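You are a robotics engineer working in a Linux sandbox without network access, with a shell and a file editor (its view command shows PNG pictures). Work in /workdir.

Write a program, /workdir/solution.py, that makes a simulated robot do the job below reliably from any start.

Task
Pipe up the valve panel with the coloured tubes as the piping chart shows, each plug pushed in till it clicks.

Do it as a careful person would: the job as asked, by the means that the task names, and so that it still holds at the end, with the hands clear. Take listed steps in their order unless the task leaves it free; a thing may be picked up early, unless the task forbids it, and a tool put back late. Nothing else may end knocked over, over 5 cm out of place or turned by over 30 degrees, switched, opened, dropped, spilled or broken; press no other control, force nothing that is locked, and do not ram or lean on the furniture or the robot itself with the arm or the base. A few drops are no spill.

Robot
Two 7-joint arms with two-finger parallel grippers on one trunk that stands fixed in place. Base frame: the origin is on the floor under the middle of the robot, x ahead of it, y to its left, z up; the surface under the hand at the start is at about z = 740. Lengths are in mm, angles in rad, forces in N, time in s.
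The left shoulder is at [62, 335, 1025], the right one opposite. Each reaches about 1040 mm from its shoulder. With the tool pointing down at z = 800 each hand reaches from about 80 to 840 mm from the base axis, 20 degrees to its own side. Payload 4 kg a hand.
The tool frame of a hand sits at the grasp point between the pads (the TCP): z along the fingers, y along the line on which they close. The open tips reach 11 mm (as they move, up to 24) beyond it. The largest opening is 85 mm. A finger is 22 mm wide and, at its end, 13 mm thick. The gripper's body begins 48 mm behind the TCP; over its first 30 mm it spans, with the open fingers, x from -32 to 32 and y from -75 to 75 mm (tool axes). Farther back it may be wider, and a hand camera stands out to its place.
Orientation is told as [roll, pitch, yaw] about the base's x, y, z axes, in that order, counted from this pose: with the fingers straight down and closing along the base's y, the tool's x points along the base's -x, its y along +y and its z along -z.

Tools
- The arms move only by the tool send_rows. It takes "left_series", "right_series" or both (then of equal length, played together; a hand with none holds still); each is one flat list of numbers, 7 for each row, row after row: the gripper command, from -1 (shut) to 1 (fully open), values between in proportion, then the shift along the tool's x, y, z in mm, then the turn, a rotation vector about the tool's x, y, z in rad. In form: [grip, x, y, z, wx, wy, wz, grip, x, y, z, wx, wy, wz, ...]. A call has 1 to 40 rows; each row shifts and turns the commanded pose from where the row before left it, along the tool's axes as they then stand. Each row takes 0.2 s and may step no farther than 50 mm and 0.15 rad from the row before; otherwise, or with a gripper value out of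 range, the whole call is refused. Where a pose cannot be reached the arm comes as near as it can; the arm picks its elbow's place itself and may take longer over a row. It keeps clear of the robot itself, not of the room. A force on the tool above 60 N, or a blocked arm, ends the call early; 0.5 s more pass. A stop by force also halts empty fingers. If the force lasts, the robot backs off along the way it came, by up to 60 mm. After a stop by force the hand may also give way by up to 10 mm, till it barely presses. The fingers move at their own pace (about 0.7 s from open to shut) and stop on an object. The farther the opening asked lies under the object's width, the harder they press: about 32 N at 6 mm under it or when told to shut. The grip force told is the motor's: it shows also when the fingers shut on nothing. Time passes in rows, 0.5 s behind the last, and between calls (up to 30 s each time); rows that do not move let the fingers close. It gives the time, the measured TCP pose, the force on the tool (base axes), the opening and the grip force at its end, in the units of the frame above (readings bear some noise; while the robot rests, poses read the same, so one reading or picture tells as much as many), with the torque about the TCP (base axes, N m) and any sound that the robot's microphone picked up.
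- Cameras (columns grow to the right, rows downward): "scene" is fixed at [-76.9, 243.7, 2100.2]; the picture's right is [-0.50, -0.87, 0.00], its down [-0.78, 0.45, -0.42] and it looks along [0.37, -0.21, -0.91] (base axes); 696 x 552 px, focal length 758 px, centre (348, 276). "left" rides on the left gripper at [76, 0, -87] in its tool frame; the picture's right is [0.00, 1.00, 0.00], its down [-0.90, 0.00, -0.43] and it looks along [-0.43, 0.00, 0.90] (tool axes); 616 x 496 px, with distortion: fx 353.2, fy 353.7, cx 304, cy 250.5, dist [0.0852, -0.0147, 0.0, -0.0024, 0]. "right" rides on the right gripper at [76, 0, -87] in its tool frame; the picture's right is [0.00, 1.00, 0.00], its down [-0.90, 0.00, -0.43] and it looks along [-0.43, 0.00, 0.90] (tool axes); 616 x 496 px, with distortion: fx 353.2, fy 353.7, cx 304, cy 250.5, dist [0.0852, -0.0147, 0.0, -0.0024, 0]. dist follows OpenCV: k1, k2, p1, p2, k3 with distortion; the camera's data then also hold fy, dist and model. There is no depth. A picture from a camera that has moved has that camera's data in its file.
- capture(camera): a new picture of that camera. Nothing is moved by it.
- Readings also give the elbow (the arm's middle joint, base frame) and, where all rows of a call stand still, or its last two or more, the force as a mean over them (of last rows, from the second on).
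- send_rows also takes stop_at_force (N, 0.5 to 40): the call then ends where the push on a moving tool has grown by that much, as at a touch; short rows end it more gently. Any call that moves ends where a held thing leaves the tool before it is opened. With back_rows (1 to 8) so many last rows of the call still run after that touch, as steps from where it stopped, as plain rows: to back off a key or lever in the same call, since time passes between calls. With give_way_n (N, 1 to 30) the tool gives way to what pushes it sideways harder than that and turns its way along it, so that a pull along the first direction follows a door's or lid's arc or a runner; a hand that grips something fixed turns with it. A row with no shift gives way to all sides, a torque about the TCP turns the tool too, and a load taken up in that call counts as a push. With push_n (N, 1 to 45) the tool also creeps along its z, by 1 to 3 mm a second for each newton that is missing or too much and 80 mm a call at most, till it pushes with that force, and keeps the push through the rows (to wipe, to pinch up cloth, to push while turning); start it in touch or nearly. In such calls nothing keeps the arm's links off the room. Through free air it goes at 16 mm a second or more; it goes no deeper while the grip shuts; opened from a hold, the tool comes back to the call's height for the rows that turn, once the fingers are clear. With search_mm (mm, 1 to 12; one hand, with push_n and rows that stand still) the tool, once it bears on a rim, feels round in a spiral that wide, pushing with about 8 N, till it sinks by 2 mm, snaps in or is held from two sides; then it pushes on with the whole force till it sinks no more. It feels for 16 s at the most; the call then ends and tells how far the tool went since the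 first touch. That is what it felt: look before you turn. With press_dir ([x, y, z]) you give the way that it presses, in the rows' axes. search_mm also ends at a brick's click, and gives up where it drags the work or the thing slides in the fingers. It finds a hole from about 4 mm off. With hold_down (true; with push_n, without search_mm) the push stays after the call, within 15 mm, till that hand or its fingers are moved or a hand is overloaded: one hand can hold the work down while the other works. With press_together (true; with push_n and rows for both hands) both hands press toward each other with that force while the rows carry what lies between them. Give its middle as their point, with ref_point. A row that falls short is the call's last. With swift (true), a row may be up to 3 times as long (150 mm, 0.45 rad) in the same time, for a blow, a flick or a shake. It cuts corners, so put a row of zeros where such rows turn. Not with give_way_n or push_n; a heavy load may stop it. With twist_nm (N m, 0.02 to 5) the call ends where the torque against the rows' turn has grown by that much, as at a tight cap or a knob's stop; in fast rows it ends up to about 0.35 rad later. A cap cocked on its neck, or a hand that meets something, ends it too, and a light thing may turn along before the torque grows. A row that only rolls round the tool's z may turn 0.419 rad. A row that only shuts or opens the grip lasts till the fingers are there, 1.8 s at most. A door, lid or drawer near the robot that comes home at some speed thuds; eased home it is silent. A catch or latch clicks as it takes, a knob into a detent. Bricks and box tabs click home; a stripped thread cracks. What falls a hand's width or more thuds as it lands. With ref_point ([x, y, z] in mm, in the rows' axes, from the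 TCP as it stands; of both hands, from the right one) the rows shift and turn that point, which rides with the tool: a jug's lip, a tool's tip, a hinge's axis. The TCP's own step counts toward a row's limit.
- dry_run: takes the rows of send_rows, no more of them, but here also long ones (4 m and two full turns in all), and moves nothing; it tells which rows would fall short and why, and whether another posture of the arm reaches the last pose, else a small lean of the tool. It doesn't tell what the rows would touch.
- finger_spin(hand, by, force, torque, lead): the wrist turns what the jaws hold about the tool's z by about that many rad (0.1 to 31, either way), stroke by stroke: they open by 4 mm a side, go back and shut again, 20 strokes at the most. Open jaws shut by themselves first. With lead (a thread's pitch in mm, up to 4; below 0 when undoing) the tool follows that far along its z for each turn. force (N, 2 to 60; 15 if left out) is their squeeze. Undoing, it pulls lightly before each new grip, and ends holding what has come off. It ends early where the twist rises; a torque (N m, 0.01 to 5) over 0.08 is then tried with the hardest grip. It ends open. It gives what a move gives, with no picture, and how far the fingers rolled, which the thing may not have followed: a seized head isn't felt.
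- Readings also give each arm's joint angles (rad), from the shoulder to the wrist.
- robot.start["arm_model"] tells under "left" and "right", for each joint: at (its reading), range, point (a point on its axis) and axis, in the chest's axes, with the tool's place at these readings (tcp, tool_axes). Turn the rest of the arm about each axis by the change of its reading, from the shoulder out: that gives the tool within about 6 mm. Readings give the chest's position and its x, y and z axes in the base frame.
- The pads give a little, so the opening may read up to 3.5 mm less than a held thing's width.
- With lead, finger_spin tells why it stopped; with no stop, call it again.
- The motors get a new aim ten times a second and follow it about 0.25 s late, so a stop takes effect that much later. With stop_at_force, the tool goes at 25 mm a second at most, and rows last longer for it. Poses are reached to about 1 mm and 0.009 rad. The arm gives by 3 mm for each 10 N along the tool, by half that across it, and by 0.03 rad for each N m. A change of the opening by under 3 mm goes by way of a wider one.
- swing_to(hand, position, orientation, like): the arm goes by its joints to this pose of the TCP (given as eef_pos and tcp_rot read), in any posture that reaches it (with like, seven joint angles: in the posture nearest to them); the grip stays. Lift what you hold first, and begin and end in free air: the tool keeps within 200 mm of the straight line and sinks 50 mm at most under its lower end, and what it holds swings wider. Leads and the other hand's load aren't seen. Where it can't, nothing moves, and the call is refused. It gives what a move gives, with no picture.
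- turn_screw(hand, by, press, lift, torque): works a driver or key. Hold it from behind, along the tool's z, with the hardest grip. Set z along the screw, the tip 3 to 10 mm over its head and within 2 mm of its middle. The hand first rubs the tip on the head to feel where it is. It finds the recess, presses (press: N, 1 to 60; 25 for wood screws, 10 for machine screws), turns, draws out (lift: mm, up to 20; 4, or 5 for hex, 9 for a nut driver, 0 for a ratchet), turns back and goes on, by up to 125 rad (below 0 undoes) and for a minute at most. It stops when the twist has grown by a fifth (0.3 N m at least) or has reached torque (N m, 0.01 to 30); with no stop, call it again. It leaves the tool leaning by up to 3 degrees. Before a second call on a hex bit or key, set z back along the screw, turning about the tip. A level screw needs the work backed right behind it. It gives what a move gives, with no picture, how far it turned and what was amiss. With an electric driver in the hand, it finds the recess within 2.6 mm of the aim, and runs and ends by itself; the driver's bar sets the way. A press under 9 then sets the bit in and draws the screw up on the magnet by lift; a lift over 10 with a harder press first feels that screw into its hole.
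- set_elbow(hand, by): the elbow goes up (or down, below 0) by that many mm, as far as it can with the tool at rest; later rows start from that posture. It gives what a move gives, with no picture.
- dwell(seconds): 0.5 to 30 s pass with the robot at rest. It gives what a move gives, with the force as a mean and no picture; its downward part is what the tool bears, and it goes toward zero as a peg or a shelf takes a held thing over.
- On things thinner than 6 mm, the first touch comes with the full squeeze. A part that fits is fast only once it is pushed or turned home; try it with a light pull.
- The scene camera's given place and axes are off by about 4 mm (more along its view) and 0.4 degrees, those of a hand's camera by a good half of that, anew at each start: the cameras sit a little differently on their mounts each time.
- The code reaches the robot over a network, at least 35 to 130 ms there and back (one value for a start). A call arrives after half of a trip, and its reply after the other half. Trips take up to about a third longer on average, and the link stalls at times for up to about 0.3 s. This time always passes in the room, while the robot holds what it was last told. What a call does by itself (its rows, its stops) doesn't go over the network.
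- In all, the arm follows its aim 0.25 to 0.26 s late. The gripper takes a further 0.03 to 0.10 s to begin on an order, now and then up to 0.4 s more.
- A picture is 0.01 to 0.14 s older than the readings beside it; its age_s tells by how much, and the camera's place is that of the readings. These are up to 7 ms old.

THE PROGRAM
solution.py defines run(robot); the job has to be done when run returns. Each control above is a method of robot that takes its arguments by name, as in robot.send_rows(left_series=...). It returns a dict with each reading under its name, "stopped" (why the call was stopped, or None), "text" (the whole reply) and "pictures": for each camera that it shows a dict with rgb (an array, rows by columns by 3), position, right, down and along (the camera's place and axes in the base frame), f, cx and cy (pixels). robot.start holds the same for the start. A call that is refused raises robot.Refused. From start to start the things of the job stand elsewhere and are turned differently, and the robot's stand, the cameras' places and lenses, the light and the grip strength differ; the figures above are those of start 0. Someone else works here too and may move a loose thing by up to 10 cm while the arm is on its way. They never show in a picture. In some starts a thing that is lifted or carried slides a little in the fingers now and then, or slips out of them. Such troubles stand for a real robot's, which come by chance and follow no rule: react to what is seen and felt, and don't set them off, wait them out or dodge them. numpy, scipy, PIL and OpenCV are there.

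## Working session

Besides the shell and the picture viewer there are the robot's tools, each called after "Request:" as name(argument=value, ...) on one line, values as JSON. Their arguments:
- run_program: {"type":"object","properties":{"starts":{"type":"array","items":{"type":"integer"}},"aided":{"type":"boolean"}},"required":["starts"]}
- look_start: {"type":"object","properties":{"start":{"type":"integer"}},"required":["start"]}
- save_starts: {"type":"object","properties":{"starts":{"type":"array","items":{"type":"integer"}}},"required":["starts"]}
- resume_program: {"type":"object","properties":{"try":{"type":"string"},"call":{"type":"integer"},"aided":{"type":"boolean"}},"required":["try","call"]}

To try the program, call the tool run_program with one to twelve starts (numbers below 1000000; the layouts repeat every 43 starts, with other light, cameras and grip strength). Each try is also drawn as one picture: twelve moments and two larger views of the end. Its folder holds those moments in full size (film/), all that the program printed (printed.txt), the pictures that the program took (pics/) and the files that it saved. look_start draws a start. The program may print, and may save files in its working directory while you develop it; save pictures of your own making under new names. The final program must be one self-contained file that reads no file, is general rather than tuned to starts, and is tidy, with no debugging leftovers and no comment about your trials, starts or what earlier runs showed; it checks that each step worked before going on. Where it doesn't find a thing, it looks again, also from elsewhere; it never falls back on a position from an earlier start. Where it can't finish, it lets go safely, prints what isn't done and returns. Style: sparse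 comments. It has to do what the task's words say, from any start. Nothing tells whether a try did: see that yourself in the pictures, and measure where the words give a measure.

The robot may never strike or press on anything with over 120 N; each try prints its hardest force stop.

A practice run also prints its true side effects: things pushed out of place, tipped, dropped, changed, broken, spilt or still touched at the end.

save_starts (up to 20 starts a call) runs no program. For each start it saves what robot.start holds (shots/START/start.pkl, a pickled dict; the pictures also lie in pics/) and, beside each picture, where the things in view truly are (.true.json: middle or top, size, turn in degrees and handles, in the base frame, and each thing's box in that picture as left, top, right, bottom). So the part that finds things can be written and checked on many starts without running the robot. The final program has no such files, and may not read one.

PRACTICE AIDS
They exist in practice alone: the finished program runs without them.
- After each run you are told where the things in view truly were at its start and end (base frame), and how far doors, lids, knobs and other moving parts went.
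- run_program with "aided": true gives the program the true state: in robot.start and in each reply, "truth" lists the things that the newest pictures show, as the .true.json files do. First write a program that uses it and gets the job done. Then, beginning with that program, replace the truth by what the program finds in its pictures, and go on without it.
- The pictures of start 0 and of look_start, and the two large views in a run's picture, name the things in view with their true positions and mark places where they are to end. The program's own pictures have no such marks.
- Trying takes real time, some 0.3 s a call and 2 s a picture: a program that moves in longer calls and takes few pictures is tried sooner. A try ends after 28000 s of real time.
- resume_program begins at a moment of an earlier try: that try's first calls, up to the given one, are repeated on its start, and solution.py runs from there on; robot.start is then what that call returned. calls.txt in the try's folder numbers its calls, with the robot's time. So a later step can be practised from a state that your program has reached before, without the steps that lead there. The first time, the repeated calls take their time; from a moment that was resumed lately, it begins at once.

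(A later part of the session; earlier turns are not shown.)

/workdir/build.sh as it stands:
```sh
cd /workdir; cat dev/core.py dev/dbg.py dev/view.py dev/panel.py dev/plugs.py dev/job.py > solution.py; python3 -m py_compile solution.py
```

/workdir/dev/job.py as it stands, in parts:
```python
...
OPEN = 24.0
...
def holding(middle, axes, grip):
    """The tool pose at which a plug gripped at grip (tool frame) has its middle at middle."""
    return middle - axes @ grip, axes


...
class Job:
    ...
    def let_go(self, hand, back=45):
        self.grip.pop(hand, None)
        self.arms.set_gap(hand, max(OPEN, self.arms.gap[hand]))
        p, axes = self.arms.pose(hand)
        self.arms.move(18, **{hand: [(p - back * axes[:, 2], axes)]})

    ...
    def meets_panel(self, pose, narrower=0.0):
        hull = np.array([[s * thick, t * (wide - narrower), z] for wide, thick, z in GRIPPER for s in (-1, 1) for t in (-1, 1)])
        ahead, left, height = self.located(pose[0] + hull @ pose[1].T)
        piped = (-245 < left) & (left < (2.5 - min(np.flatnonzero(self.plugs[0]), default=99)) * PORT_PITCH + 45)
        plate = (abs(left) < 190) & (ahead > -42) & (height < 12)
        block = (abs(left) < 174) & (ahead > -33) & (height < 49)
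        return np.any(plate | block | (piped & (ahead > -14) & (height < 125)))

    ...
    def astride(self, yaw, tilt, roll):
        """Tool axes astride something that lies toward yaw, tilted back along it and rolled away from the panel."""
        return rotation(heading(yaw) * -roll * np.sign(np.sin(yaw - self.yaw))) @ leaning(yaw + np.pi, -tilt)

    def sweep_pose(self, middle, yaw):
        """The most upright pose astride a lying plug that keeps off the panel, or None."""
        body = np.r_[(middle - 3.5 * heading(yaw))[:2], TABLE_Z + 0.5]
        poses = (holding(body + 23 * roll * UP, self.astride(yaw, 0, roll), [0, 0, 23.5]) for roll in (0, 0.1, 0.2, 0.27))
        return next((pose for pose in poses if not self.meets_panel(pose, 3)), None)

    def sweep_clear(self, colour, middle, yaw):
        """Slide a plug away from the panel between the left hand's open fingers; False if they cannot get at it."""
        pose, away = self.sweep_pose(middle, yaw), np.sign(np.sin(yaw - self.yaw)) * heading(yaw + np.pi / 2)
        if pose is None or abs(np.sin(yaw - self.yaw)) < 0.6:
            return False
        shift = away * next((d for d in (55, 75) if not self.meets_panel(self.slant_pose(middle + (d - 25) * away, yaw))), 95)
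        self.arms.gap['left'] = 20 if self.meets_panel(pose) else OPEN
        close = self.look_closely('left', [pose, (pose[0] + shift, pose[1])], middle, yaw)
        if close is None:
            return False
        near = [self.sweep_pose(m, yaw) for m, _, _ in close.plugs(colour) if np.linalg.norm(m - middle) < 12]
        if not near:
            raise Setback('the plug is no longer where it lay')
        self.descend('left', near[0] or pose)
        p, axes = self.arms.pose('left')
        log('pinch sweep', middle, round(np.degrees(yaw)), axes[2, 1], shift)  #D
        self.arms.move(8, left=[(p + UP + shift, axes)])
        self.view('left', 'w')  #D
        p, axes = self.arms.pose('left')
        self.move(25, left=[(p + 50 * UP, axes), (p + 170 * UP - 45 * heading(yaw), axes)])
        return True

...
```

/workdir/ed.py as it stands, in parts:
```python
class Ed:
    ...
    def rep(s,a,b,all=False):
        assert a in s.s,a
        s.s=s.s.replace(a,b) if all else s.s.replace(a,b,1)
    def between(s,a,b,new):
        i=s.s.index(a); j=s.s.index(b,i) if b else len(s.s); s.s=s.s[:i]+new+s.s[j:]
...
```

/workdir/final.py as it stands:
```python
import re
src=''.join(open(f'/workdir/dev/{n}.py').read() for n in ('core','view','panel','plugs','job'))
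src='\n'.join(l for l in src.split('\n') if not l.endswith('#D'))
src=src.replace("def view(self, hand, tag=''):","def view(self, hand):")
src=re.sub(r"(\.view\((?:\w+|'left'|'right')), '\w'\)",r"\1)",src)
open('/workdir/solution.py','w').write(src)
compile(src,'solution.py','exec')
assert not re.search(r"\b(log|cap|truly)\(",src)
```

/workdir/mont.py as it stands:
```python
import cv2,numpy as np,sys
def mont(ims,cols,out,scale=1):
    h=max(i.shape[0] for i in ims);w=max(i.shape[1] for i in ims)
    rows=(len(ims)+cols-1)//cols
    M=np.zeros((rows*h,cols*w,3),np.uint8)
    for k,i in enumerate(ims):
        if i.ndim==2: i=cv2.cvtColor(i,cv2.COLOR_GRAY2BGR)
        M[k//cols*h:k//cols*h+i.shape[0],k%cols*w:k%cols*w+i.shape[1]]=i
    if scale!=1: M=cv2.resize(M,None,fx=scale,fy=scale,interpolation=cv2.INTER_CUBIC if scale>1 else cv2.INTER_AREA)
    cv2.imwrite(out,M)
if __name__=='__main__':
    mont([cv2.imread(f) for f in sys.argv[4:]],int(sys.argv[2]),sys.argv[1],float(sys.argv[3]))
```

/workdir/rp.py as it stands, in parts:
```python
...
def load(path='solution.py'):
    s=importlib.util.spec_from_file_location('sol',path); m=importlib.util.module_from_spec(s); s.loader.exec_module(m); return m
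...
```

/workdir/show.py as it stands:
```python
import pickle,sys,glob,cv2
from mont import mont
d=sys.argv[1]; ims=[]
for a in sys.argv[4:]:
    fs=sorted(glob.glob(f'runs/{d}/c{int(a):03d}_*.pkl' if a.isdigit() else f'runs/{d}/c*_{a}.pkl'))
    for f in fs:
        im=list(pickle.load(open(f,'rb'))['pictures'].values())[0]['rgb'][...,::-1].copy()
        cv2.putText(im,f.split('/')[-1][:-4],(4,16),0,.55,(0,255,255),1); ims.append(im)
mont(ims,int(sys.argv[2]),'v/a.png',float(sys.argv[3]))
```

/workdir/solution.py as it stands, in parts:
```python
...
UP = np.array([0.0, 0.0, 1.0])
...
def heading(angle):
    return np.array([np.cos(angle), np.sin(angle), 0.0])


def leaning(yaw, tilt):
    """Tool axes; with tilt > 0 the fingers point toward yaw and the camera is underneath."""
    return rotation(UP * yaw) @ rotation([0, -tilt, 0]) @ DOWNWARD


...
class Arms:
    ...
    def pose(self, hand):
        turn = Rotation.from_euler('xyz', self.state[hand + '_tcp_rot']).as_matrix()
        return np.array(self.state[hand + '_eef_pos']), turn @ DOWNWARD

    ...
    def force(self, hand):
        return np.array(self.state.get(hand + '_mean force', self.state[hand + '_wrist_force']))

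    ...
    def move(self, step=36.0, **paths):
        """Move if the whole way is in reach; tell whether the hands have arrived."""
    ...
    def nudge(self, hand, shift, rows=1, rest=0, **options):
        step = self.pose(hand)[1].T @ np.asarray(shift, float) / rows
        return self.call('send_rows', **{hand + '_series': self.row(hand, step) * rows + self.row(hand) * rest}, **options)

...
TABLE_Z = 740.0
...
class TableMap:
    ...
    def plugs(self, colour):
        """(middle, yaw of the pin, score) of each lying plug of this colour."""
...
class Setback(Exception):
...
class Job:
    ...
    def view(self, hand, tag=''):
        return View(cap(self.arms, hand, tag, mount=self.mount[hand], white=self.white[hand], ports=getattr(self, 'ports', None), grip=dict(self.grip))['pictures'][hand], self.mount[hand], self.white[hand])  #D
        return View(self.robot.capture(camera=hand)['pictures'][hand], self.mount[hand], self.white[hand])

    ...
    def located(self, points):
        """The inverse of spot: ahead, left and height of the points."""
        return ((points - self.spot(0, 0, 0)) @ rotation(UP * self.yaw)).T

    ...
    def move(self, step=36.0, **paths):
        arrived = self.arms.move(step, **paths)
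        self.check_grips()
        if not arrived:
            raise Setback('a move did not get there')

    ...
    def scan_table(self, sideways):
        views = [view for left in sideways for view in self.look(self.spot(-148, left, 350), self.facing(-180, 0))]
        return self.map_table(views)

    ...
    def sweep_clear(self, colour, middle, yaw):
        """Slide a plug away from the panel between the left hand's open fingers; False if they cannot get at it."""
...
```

```bash
cd /workdir; for r in 053_start278 053_start261; do echo "## $r"; python3 - runs/$r/log.txt <<'E'
import re,sys
L=open(sys.argv[1]).read().split('\n'); seq=[]
for i,l in enumerate(L):
    if l.startswith('   tip'):
        m=re.search(r' [lr] \[([^\]]*)\] \[(-?\d+), (-?\d+)\] F \[([^\]]*)\]',L[i-1])
        if m: seq.append((l.split(',')[-1].strip(' ]'),round(float(m.group(4).split(',')[2])),m.group(3)))
    elif l.startswith('INSERT'):
        print(l,'lean',seq[0][2],' '.join(f'{a}/{b}' for a,b,_ in seq)); seq=[]
    elif l.startswith(('===','SOUND','SETB','pinch')): print(l[:120])
E
done; grep -n -B8 -A1 "came down" runs/053_start261/log.txt | cut -c1-330
```

```text
## 053_start278
=== TUBE 6 red t81
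INSERT left [] lean 55 -0.1/0 -1.4/0 -2.1/2 -2.8/4 -3.9/6 -5.1/8 -6.4/10 -6.5/12 -6.5/14 -6.6/16 -6.1/19 -6.5/21
SOUND ROCK -0.1 [1.31, -0.46, 5.55]
INSERT left ['snap'] lean 50 -7.5/6 -7.5/8 -7.0/10 -7.2/11 -8.9/13 -9.0/15 -11.9/15
INSERT right [] lean 55 0.3/2 -2.9/3 -5.0/6 -5.1/8 -5.3/10 -6.9/15 -7.6/17 -6.5/20
SOUND ROCK -0.1 [-1.4, -0.47, 1.93]
INSERT right ['snap'] lean 45 -6.3/0 -6.3/4 -6.6/8 -9.1/11 -11.2/9
=== TUBE 5 red t247
pinch sweep [452.8, 114.2, 746.5] 96 0.0 [-54.7, -5.75, 0.0]
INSERT left [] lean 35 -2.3/0 -2.7/2 -3.3/4 -5.2/6 -3.7/8 -5.4/10 -6.0/12 -6.6/14 -7.3/17 -7.3/19 -7.4/21
SOUND ROCK 0.1 [1.68, 0.12, 3.1]
INSERT left ['snap'] lean 41 -7.9/2 -8.3/5 -10.4/7 -10.5/9 -11.5/11 -11.7/12 -13.3/12
INSERT right ['snap'] lean 35 1.1/0 -0.1/1 -2.7/3 -4.3/6 -4.8/8 -5.1/9 -6.6/13 -8.3/16 -10.0/18 -11.8/17
=== TUBE 3 blue t443
INSERT left [] lean 53 -1.0/0 -0.4/0 -3.4/2 -4.5/5 -5.7/6 -6.7/6 -6.8/10 -7.2/13 -7.6/15 -7.3/18 -7.6/20
SOUND ROCK -0.1 [-0.33, 0.03, 3.88]
INSERT left ['snap'] lean 48 -8.4/3 -8.4/6 -8.5/8 -9.2/12 -9.4/12 -12.6/11
INSERT right [] lean 53 0.1/0 -1.8/2 -2.4/5 -4.5/7 -4.8/9 -4.9/12 -6.0/15 -6.3/18 -6.7/21
SOUND ROCK -0.1 [1.06, 0.79, 0.45]
INSERT right ['snap'] lean 45 -5.7/0 -5.7/6 -5.8/8 -7.7/12 -8.6/13 -11.6/12
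=== TUBE 4 blue t609
## 053_start261
=== TUBE 6 red t81
INSERT left [] lean 55 0.4/0 -0.8/2 -2.2/4 -3.1/6 -4.2/8 -4.5/9 -4.5/13 -4.8/17 -5.9/18 -6.1/19
SOUND ROCK -0.1 [0.16, -0.19, 3.25]
INSERT left ['snap'] lean 49 -5.4/2 -5.4/6 -6.0/8 -6.5/10 -8.3/13 -10.7/13 -11.2/13
INSERT right [] lean 55 0.8/-1 -0.1/2 -2.4/5 -4.5/7 -4.8/8 -4.8/12 -4.9/16 -5.5/19
INSERT right [] lean 54 -1.6/0 -3.6/1 -5.1/4 -4.0/7 -6.3/8 -6.3/10 -6.3/13 -6.4/17 -6.9/20
SOUND ROCK -0.1 [-0.51, 1.15, 1.47]
INSERT right ['snap'] lean 45 -6.1/0 -6.0/6 -7.5/9 -7.5/12 -8.5/16 -11.1/15 -12.2/17
=== TUBE 5 red t272
SETBACK t305 the fingers came down on something [23.6, 24.0]
pinch sweep [460.66, -49.61, 746.5] 268 0.0 [-54.97, 1.92, -0.0]
INSERT left [] lean 35 -0.0/0 -2.9/0 -3.5/3 -3.8/5 -5.2/7 -6.3/9 -7.4/10 -7.5/13 -7.8/16 -7.9/18 -8.4/21
SOUND ROCK 0.1 [1.29, -0.61, 2.99]
INSERT left ['snap'] lean 41 -8.1/3 -8.1/6 -8.2/8 -10.4/10 -12.2/11 -13.6/11
INSERT right [] lean 35 0.2/0 -1.9/0 -3.6/3 -3.6/6 -5.6/6 -5.9/10 -6.7/11 -6.8/14 -7.5/17 -9.1/19
SOUND ROCK 0.1 [0.07, 0.13, 2.29]
INSERT right ['snap'] lean 45 -8.1/0 -8.1/7 -8.1/9 -11.9/11 -12.7/10
=== TUBE 3 blue t534
INSERT left [] lean 53 -1.1/0 -3.8/2 -3.9/5 -5.8/5 -5.9/8 -6.2/11 -6.8/13 -7.3/16 -6.3/18 -9.3/21
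SOUND ROCK -0.1 [2.72, -2.08, 0.4]
INSERT left ['snap'] lean 47 -7.9/-1 -7.9/4 -7.9/8 -8.0/11 -12.2/11
INSERT right [] lean 53 -0.0/0 -1.9/1 -2.9/3 -4.0/5 -4.7/8 -6.3/9 -6.2/11 -6.4/15 -6.5/16 -6.8/19 -7.3/22
SOUND ROCK -0.1 [-0.56, 0.19, 3.72]
INSERT right ['snap'] lean 45 -8.1/0 -8.0/7 -8.3/10 -8.4/12 -8.6/14 -11.4/13
=== TUBE 4 blue t706
249-pic c038_left_p
250-  t301.7 l [469.5, 231.4, 778.5] [-92, 0] F [0.2, -0.3, -0.3] o 23.6 q [0.4, 0.7, 0.2, 1.9, -0.2, 0.6, -1.5] ez 1355
251-  t302.8 l [471.0, 231.6, 779.6] [-92, 0] F [-0.3, -0.6, 0.0] o 23.6 q [0.4, 0.7, 0.2, 1.9, -0.2, 0.6, -1.5] ez 1350 stopped in row 3 (left hand): the force on the tool changed by as much as was asked; the commanded pose now lies on the row's line, as far along as the tool got
252-touch 15.6
253-  t303.8 l [470.6, 231.7, 779.5] [-92, 0] F [-0.9, -0.5, 0.7] o 23.6 q [0.4, 0.7, 0.2, 1.9, -0.2, 0.6, -1.5] ez 1353 stopped in row 2 (left hand): the force on the tool changed by as much as was asked; the commanded pose now lies on the row's line, as far along as the tool got
254-touch 15.5
255-  t304.9 l [470.6, 231.6, 779.6] [-92, 0] F [-0.1, -0.3, 1.1] o 23.6 q [0.4, 0.7, 0.2, 1.9, -0.2, 0.6, -1.5] ez 1353 stopped in row 2 (left hand): the force on the tool changed by as much as was asked; the commanded pose now lies on the row's line, as far along as the tool got
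256-touch 15.6
257:SETBACK t305 the fingers came down on something [23.6, 24.0]
258-pic c039_scene_x
```

```bash
cd /workdir && python3 - <<'E'
import pickle,cv2,numpy as np
a=pickle.load(open('runs/053_start261/c038_left_p.pkl','rb'))['pictures']['left']['rgb'][...,::-1]
b=pickle.load(open('runs/053_start261/c039_scene_x.pkl','rb'))['pictures']['scene']['rgb'][...,::-1]
b=cv2.resize(b[200:324,150:304],None,fx=6,fy=6,interpolation=cv2.INTER_CUBIC)
a=cv2.resize(a,None,fx=1.5,fy=1.5)
cv2.imwrite('v/a.png',np.hstack([a,b]))
E
sed -n 238,250p runs/053_start261/log.txt | cut -c1-200; grep -n "^panel" runs/053_start261/log.txt
```

```text
pic c035_left_s
plugs [inf, 0.0, 461, -50, 268] [inf, 0.0, 469, 239, 88]
  t285.6 l [395.7, 211.9, 1089.4] [-179, 0] F [-0.4, -0.4, -0.1] o 23.6 q [0.4, 0.1, 0.0, 1.6, -0.0, 1.4, -0.3] ez 1445
  t286.7 l [395.7, 211.9, 1089.4] [-179, 0] F [-0.02, 0.14, -0.15] o 23.6 q [0.4, 0.1, 0.0, 1.6, -0.0, 1.4, -0.3] ez 1445
pic c036_left_s
  t290.1 l [396.1, -46.6, 1091.1] [-179, 0] F [-0.2, 0.3, -0.5] o 23.6 q [0.8, 0.5, -0.1, 1.1, 0.0, 1.6, -0.9] ez 1400
  t291.2 l [396.1, -46.9, 1090.6] [-179, 0] F [-0.09, -0.1, 0.33] o 23.6 q [0.8, 0.5, -0.1, 1.1, 0.0, 1.6, -0.9] ez 1399
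pic c037_left_s
plugs [inf, 0.0, 470, 237, 88] [inf, 0.0, 462, -50, 268]
  t298.2 l [468.4, 191.5, 830.4] [-92, 0] F [0.1, -0.7, 0.4] o 23.6 q [0.5, 0.6, 0.2, 1.9, -0.2, 0.7, -1.7] ez 1379
  t299.3 l [467.7, 191.8, 831.1] [-92, 0] F [0.04, 0.15, 0.03] o 23.6 q [0.5, 0.6, 0.2, 1.9, -0.2, 0.7, -1.7] ez 1379
pic c038_left_p
  t301.7 l [469.5, 231.4, 778.5] [-92, 0] F [0.2, -0.3, -0.3] o 23.6 q [0.4, 0.7, 0.2, 1.9, -0.2, 0.6, -1.5] ez 1355
34:panel [589.78, 85.46, 0.01] [-0.54, 0.82, -2.25, 0.04, 0.1, 0.12] [-0.58, 0.81, 0.46, -0.05, 0.26, 0.07] [5, 4]
```

View /workdir/v/a.png

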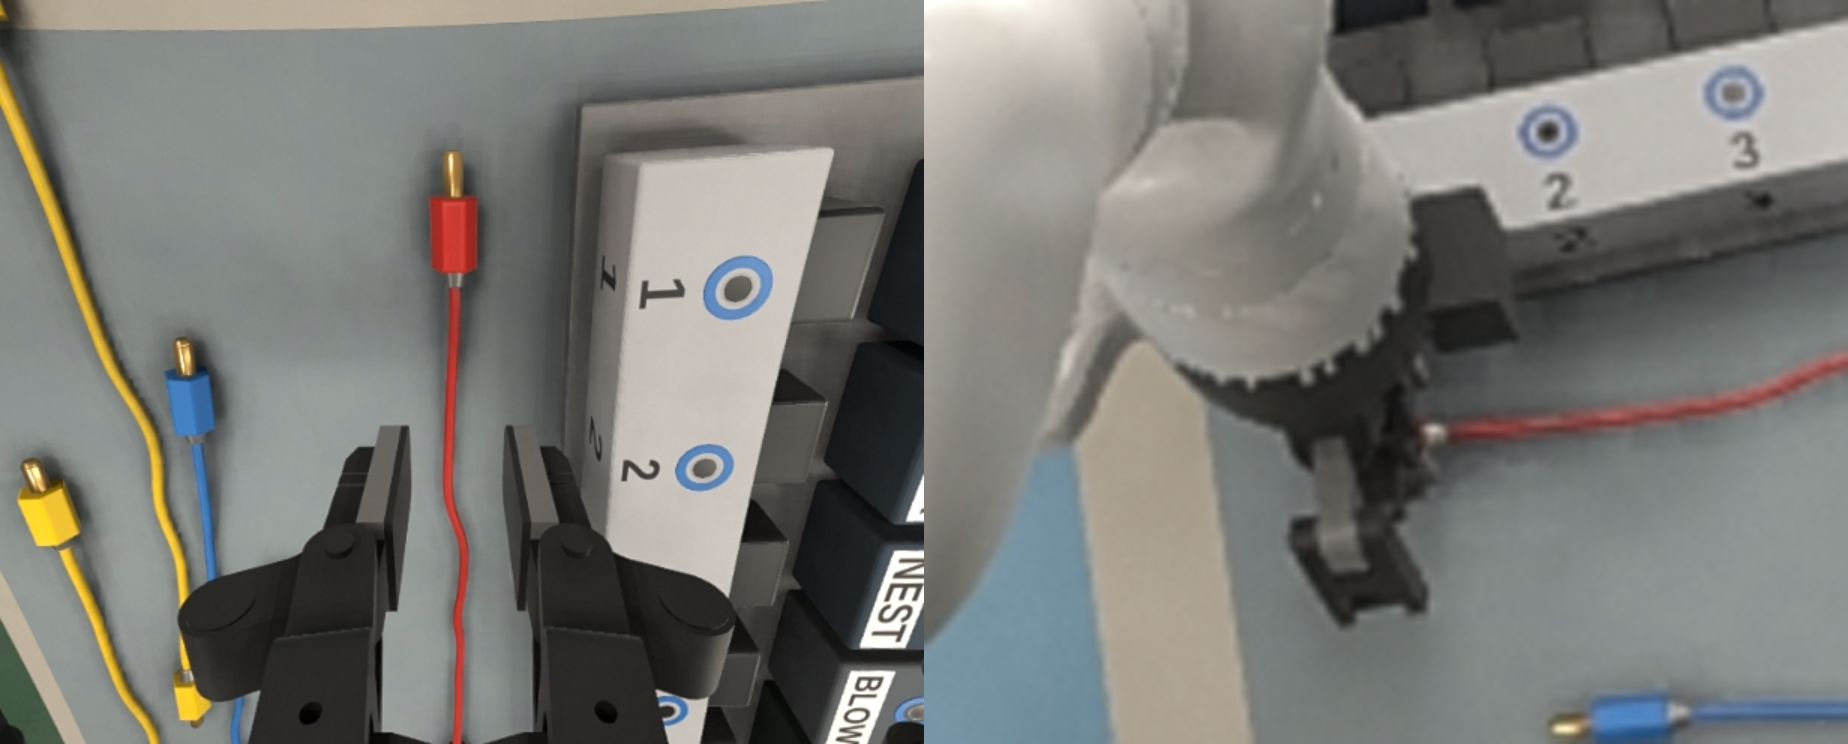

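View /workdir/runs/053_start261/film.png

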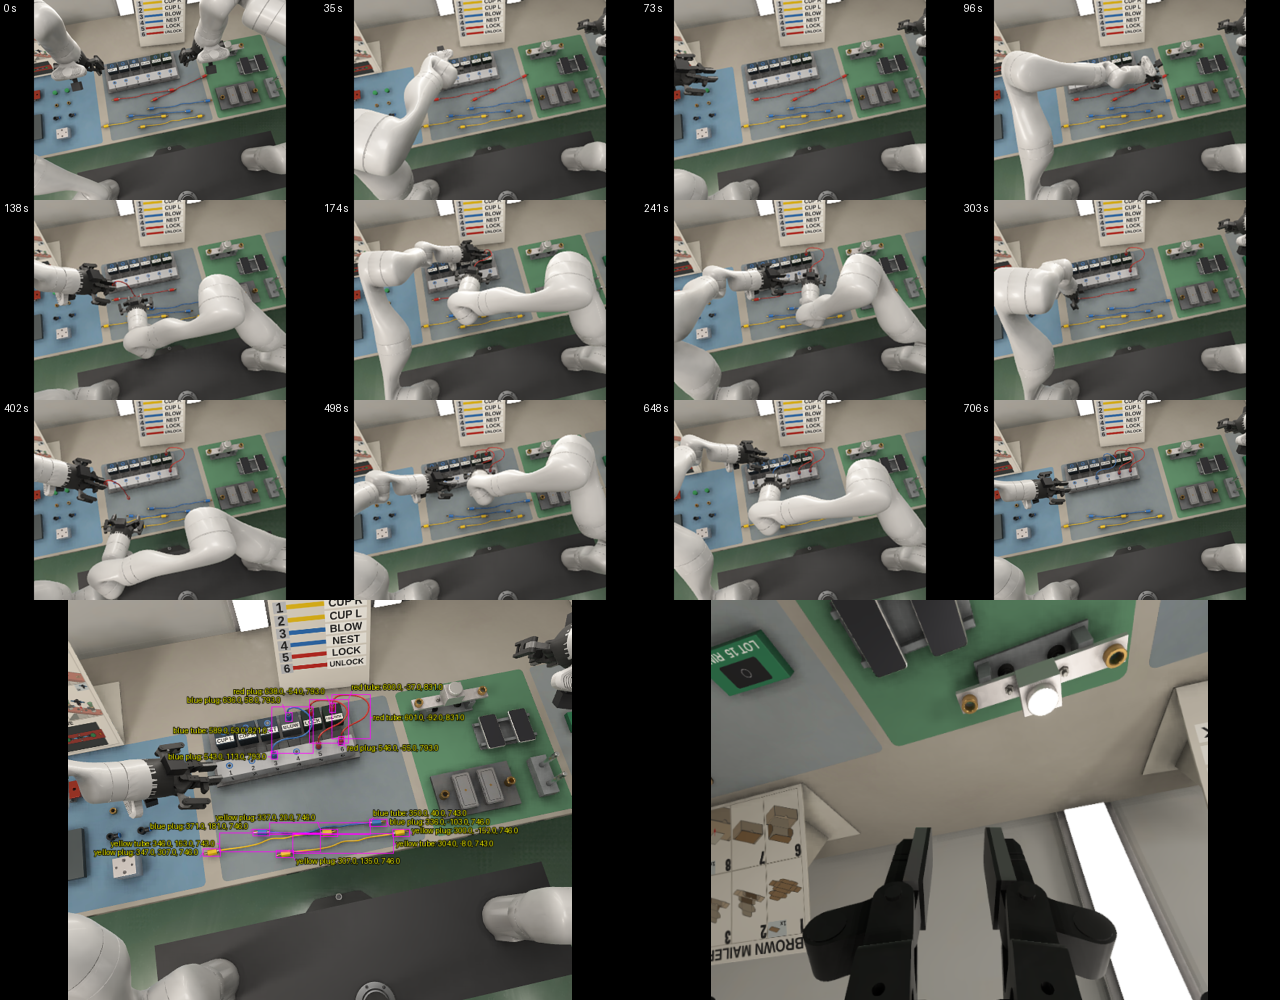

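```bash
cd /workdir && grep -h -B12 "came down" runs/0[345]*_start*/log.txt | grep -E "touch|close|came" | cut -c1-140 | head -40; grep -l "came down" runs/0[345]*_start*/log.txt runs/0[345]*_start*/printed.txt
```

```text
touch 15.1
touch 15.0
touch 15.0
SETBACK t251 the fingers came down on something [19.6, 24.2]
touch 15.6
touch 15.5
touch 15.6
SETBACK t305 the fingers came down on something [23.6, 24.0]
runs/052_start261/log.txt
runs/053_start261/log.txt
runs/052_start261/printed.txt
runs/053_start261/printed.txt
```

```bash
cd /workdir && cat > dev/inject4.py <<'E'


def descend(self, hand, pose):
    p, axes = pose
    arms = self.arms
    self.move(**{hand: [(p + 40 * UP, axes), (p + 18 * UP, axes)]})
    for _ in range(9):
        arms.nudge(hand, -2 * UP, rest=3)
        print(arms.pose(hand)[0].round(1), arms.force(hand).round(1), arms.state[hand + '_wrist_torque'])
        if arms.force(hand)[2] > 7:
            break
    self.view('left', 'w')
    arms.move(right=[(np.array([430., -20, 880]), leaning(np.radians(80), np.radians(30)))]) or print('no reach')
    self.view('right', 'w')
    raise Setback('test over')
def connect(self, column):
    table = self.scan_table([130])
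    m, yaw, _ = max(table.plugs('red'), key=lambda p: p[0][1])
    print(m, yaw, self.located(m))
    self.sweep_clear('red', m, yaw)
Job.descend, Job.connect = descend, connect
E
sh build.sh && cat dev/inject4.py >> solution.py && python3 -m py_compile solution.py
```

```text
(no output)
```

Request:
run_program(starts=[261])

```text
start 261: the program ran to its end; ended at 111 s after 78 calls; force stops 0; side effects: air panel is still touched; picture: runs/054_start261/film.png
truly, at the start (base frame, mm): yellow tube middle [304.0, -8.0, 743.0]; yellow plug middle [307.0, 135.0, 746.0], turned -109.0 degrees; yellow plug middle [300.0, -152.0, 746.0], turned -122.0 degrees; yellow tube middle [346.0, 163.0, 743.0]; yellow plug middle [347.0, 307.0, 746.0], turned 63.0 degrees; yellow plug middle [337.0, 20.0, 746.0], turned -175.0 degrees; blue tube middle [377.0, -67.0, 743.0]; blue plug middle [387.0, 76.0, 746.0], turned -133.0 degrees; blue plug middle [368.0, -210.0, 746.0], turned -71.0 degrees; blue tube middle [354.0, 39.0, 743.0]; blue plug middle [372.0, 182.0, 746.0], turned -130.0 degrees; blue plug middle [336.0, -103.0, 746.0], turned -95.0 degrees; red tube middle [464.0, -88.0, 743.0]; red plug middle [429.0, 51.0, 746.0], turned -88.0 degrees; red plug middle [499.0, -228.0, 746.0], turned -108.0 degrees; red tube middle [465.0, 96.0, 743.0]
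truly, at the end (base frame, mm): yellow tube middle [304.0, -8.0, 743.0]; yellow plug middle [307.0, 135.0, 746.0], turned -109.0 degrees; yellow plug middle [300.0, -152.0, 746.0], turned -122.0 degrees; yellow tube middle [346.0, 163.0, 743.0]; yellow plug middle [347.0, 307.0, 746.0], turned 63.0 degrees; yellow plug middle [337.0, 20.0, 746.0], turned -175.0 degrees; blue tube middle [377.0, -67.0, 743.0]; blue plug middle [387.0, 76.0, 746.0], turned -133.0 degrees; blue plug middle [368.0, -210.0, 746.0], turned -71.0 degrees; blue tube middle [354.0, 39.0, 743.0]; blue plug middle [372.0, 182.0, 746.0], turned -130.0 degrees; blue plug middle [336.0, -103.0, 746.0], turned -95.0 degrees; red tube middle [464.0, -88.0, 743.0]; red plug middle [429.0, 51.0, 746.0], turned -88.0 degrees; red tube middle [465.0, 96.0, 743.0]; red plug middle [469.0, 239.0, 746.0], turned -103.0 degrees
[468.81482146 239.54964348 746.5       ] 1.53588974175501 [-73.03055448 155.37960607   6.5       ]
[470.2 235.4 778.4] [ 0.1  0.1 -0.1] [0.0, -0.01, -0.04]
[468.3 235.2 776.8] [0.1 0.2 0. ] [0.03, -0.02, 0.01]
[468.4 234.7 777.2] [-1.7  0.5  4.2] [-0.03, -0.24, -0.03]
[468.4 234.7 777. ] [-2.7  0.6  6.1] [0.04, -0.28, -0.02]
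[470.1 235.2 776.1] [-4.1  0.9  9.6] [-0.02, -0.48, 0.03]
stopped: test over
not done: the tubes of ports 1, 2, 3, 4, 5, 6
```

```bash
cd /workdir && python3 show.py 054_start261 2 1.4 w
```

```text
(no output)
```

View /workdir/v/a.png

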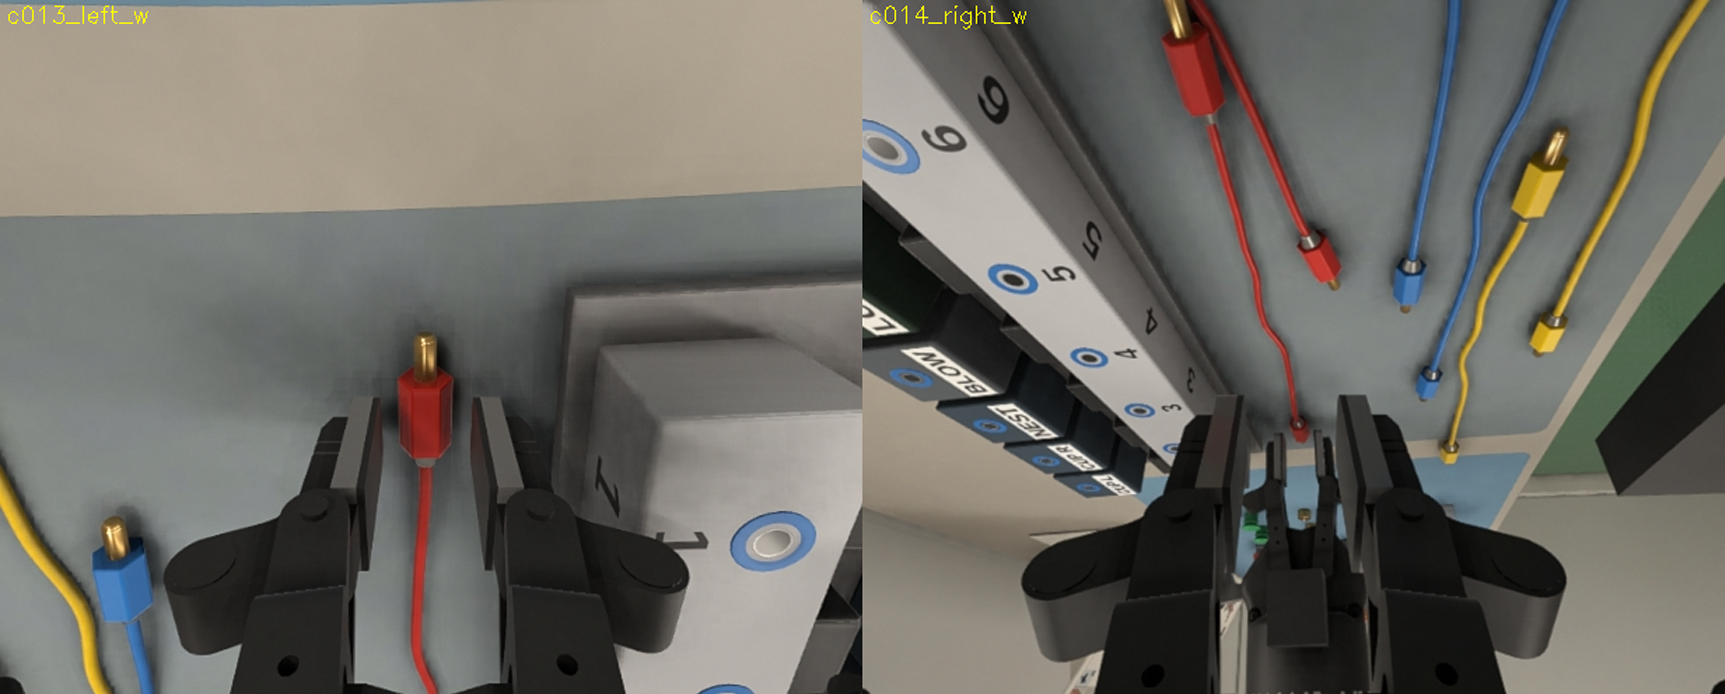

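```bash
cd /workdir && python3 - <<'E'
from ed import Ed
with Ed('job.py') as e:
    e.between("    def sweep_pose(","    def sweep_clear(",'''    def sweep_pose(self, middle, yaw):
        """The pose astride a lying plug, rolled so that the knuckle stays off the panel's front block."""
        roll = np.interp(self.located(middle)[0], [-90, -66], [0, 0.27])
        body = np.r_[(middle - 3.5 * heading(yaw))[:2], TABLE_Z + 0.5 + 23 * roll]
        return holding(body, self.astride(yaw, 0, roll), [0, 0, 23.5])

''')
    e.rep("if pose is None or abs(np.sin(yaw - self.yaw)) < 0.6:","if self.meets_panel(pose, 3) or abs(np.sin(yaw - self.yaw)) < 0.6:")
    e.rep("self.arms.gap['left'] = 20 if self.meets_panel(pose) else OPEN","self.arms.gap['left'] = 20")
    e.rep("self.descend('left', near[0] or pose)","self.descend('left', near[0])")
E
cat > dev/inject5.py <<'E'


_pick = Job.pick
COUNT = [0]
def pick(self, colour):
    _pick(self, colour)
    if self.plugs[0, 5]:
        self.let_go('left')
        raise SystemExit
Job.pick = pick
_run = run
def run(robot):
    try:
        _run(robot)
    except SystemExit:
        print('test over')
E
sh build.sh && cat dev/inject5.py >> solution.py && python3 -m py_compile solution.py
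```

```text
(no output)
```

Request:
run_program(starts=[261,268,278])

```text
start 261: the program ran to its end; ended at 284 s after 231 calls; force stops 0; side effects: none; picture: runs/055_start261/film.png
truly, at the start (base frame, mm): yellow tube middle [304.0, -8.0, 743.0]; yellow plug middle [307.0, 135.0, 746.0], turned -109.0 degrees; yellow plug middle [300.0, -152.0, 746.0], turned -122.0 degrees; yellow tube middle [346.0, 163.0, 743.0]; yellow plug middle [347.0, 307.0, 746.0], turned 63.0 degrees; yellow plug middle [337.0, 20.0, 746.0], turned -175.0 degrees; blue tube middle [377.0, -67.0, 743.0]; blue plug middle [387.0, 76.0, 746.0], turned -133.0 degrees; blue plug middle [368.0, -210.0, 746.0], turned -71.0 degrees; blue tube middle [354.0, 39.0, 743.0]; blue plug middle [372.0, 182.0, 746.0], turned -130.0 degrees; blue plug middle [336.0, -103.0, 746.0], turned -95.0 degrees; red tube middle [464.0, -88.0, 743.0]; red plug middle [429.0, 51.0, 746.0], turned -88.0 degrees; red plug middle [499.0, -228.0, 746.0], turned -108.0 degrees; red tube middle [465.0, 96.0, 743.0]
truly, at the end (base frame, mm): yellow tube middle [304.0, -8.0, 743.0]; yellow plug middle [307.0, 135.0, 746.0], turned -109.0 degrees; yellow plug middle [300.0, -152.0, 746.0], turned -122.0 degrees; yellow tube middle [346.0, 163.0, 743.0]; yellow plug middle [347.0, 307.0, 746.0], turned 63.0 degrees; blue tube middle [373.0, -68.0, 743.0]; blue plug middle [387.0, 75.0, 746.0], turned -168.0 degrees; blue plug middle [367.0, -211.0, 746.0], turned -39.0 degrees; blue tube middle [354.0, 39.0, 743.0]; blue plug middle [372.0, 182.0, 746.0], turned -130.0 degrees; blue plug middle [336.0, -103.0, 746.0], turned -95.0 degrees; red tube middle [445.0, 96.0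, 743.0]; red plug middle [429.0, 238.0, 746.0], turned -92.0 degrees; valve panel middle [584.0, 85.0, 763.0], turned -89.0 degrees; gripper head middle [605.0, -355.0, 793.0], turned -90.0 degrees; small black plate middle [505.0, -445.0, 760.0], turned -90.0 degrees
test over

start 268: the program ran to its end; ended at 317 s after 265 calls; force stops 0; side effects: none; picture: runs/055_start268/film.png
truly, at the start (base frame, mm): yellow tube middle [321.0, -78.0, 743.0]; yellow plug middle [337.0, 65.0, 746.0], turned -92.0 degrees; yellow plug middle [305.0, -221.0, 746.0], turned -134.0 degrees; yellow tube middle [280.0, 112.0, 743.0]; yellow plug middle [278.0, 256.0, 746.0], turned -107.0 degrees; yellow plug middle [282.0, -31.0, 746.0], turned -120.0 degrees; blue tube middle [332.0, 23.0, 743.0]; blue plug middle [316.0, 166.0, 746.0], turned -117.0 degrees; blue plug middle [348.0, -119.0, 746.0], turned -67.0 degrees; blue tube middle [366.0, 126.0, 743.0]; blue plug middle [370.0, 270.0, 746.0], turned -131.0 degrees; blue plug middle [362.0, -17.0, 746.0], turned -69.0 degrees; red tube middle [463.0, -89.0, 743.0]; red plug middle [444.0, 53.0, 746.0], turned -94.0 degrees; red plug middle [481.0, -232.0, 746.0], turned -114.0 degrees; red tube middle [428.0, 95.0, 743.0]
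truly, at the end (base frame, mm): yellow tube middle [321.0, -78.0, 743.0]; yellow plug middle [337.0, 65.0, 746.0], turned -92.0 degrees; yellow plug middle [305.0, -221.0, 746.0], turned -134.0 degrees; yellow tube middle [280.0, 112.0, 743.0]; yellow plug middle [278.0, 256.0, 746.0], turned -107.0 degrees; yellow plug middle [282.0, -31.0, 746.0], turned -120.0 degrees; blue tube middle [332.0, 23.0, 743.0]; blue plug middle [316.0, 166.0, 746.0], turned -117.0 degrees; blue plug middle [348.0, -119.0, 746.0], turned -67.0 degrees; blue tube middle [366.0, 126.0, 743.0]; blue plug middle [370.0, 270.0, 746.0], turned -134.0 degrees; blue plug middle [362.0, -17.0, 746.0], turned -62.0 degrees; red tube middle [425.0, -132.0, 745.0]; red plug middle [409.0, 9.0, 746.0], turned 180.0 degrees; red plug middle [475.0, -265.0, 746.0], turned 25.0 degrees; red tube middle [562.0, -127.0, 831.0]
test over

start 278: the program ran to its end; ended at 287 s after 239 calls; force stops 0; side effects: none; picture: runs/055_start278/film.png
truly, at the start (base frame, mm): yellow tube middle [295.0, -47.0, 743.0]; yellow plug middle [294.0, 96.0, 746.0], turned -107.0 degrees; yellow plug middle [296.0, -191.0, 746.0], turned -120.0 degrees; yellow tube middle [351.0, 54.0, 743.0]; yellow plug middle [359.0, 197.0, 746.0], turned -111.0 degrees; yellow plug middle [342.0, -89.0, 746.0], turned -124.0 degrees; blue tube middle [384.0, -29.0, 743.0]; blue plug middle [373.0, 114.0, 746.0], turned -125.0 degrees; blue plug middle [395.0, -172.0, 746.0], turned -63.0 degrees; blue tube middle [429.0, 83.0, 743.0]; blue plug middle [439.0, 226.0, 746.0], turned -133.0 degrees; blue plug middle [419.0, -60.0, 746.0], turned -71.0 degrees; red tube middle [437.0, -92.0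, 743.0]; red plug middle [446.0, 51.0, 746.0], turned -109.0 degrees; red plug middle [427.0, -235.0, 746.0], turned -149.0 degrees; red tube middle [465.0, -29.0, 743.0]
truly, at the end (base frame, mm): yellow tube middle [295.0, -47.0, 743.0]; yellow plug middle [294.0, 96.0, 746.0], turned -107.0 degrees; yellow plug middle [296.0, -191.0, 746.0], turned -120.0 degrees; yellow tube middle [351.0, 54.0, 743.0]; yellow plug middle [359.0, 197.0, 746.0], turned 55.0 degrees; yellow plug middle [342.0, -89.0, 746.0], turned 97.0 degrees; blue tube middle [382.0, -29.0, 743.0]; blue plug middle [366.0, 113.0, 746.0], turned 4.0 degrees; blue plug middle [395.0, -172.0, 746.0], turned -42.0 degrees; blue tube middle [394.0, 79.0, 743.0]; blue plug middle [421.0, 215.0, 746.0], turned -60.0 degrees; blue plug middle [416.0, -61.0, 746.0], turned -112.0 degrees; red tube middle [605.0, -207.0, 828.0]; red plug middle [546.0, -173.0, 793.0], turned 72.0 degrees; red plug middle [639.0, -170.0, 793.0], turned 132.0 degrees; red tube middle [442.0, -27.0, 743.0]
test over
```

```bash
cd /workdir && for r in 055_start261 055_start268 055_start278; do echo "## $r"; sed -n '/TUBE 5/,$p' runs/$r/log.txt | grep -E "^(plugs|pinch|touch|SETBACK|close|STOP|SOUND)" | cut -c1-160; done; python3 final.py && cp -r dev dev_056 && wc -l solution.py && python3 -m pyflakes solution.py 2>&1 | head; grep -n "#" solution.py; awk 'length>150' solution.py | wc -l
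```

```text
## 055_start261
plugs [inf, 0.0, 462, -49, 268] [inf, 0.0, 470, 241, 88]
plugs [inf, 0.0, 470, 239, 88] [inf, 0.0, 462, -47, 268]
touch -0.81
pinch sweep [469.78, 239.15, 746.5] 88 0.19 [-54.97, 1.92, 0.0]
plugs [0.0, 0.0, 414, 233, 108] [inf, 0.0, 460, -46, 268]
close [414.62, 231.8, 746.5] 108.72 [0.95, 0.81] cost 0.0 
touch -0.51
SOUND t282 heard: thud
## 055_start268
plugs [inf, 0.0, 444, 53, 96] [inf, 0.0, 482, -234, 276]
plugs [inf, 0.0, 480, -233, 280] [inf, 0.0, 443, 53, 96]
touch -1.76
pinch sweep [443.21, 52.69, 746.5] 96 0.27 [-54.7, -5.75, 0.0]
plugs [0.0, 0.0, 395, 41, 116] [inf, 0.0, 481, -230, 280]
touch -0.46
pinch sweep [481.18, -230.24, 746.5] 280 -0.27 [-73.86, -13.02, -0.0]
plugs [0.0, 0.0, 404, -242, 260] [0.0, 0.0, 395, 42, 108]
close [404.68, -241.35, 746.5] -99.87 [0.95, 0.82] cost 0.0 
touch -0.81
## 055_start278
plugs [inf, 0.0, 477, -174, 276] [inf, 0.0, 451, 115, 96]
plugs [inf, 0.0, 477, -172, 276] [inf, 0.0, 452, 113, 96]
touch 0.26
pinch sweep [451.58, 113.21, 746.5] 96 0.05 [-54.7, -5.75, 0.0]
plugs [0.08, 0.0, 397, 103, 112] [inf, 0.0, 476, -170, 276]
close [396.3, 104.12, 746.5] 110.83 [0.95, 0.66] cost 0.11249237 
touch 2.49
SOUND t286 heard: thud
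1279 solution.py
python3.13: No module named pyflakes
321:# A plug along its axis, from its middle toward the pin's tip.
464:# Tool frame, in a slanted grip: the pin's direction, the way square to it toward the wrist, and the plug's middle.
472:# The gripper's outline as (half width, half thickness, z), with the fingers at OPEN.
477:# Where each hand views the panel from: (ahead, left, height), (yaw, tilt).
480:# The valves from the left, and the piping chart's rows for ports 1 to 6.
483:# How much farther a hand may lean to right its plug before its camera comes too low.
612:            # The shoulder winds up over many moves.
795:        # Straight up at first, so that any tube lying across this one slides off.
997:        # A view from aside and one from the front together show which way the plug leans.
1086:        # Glare or a plug behind can distort the body's outline, so the pin alone settles the sideways place.
1254:                # The same trouble twice with one hold calls for a new hold.
1
```

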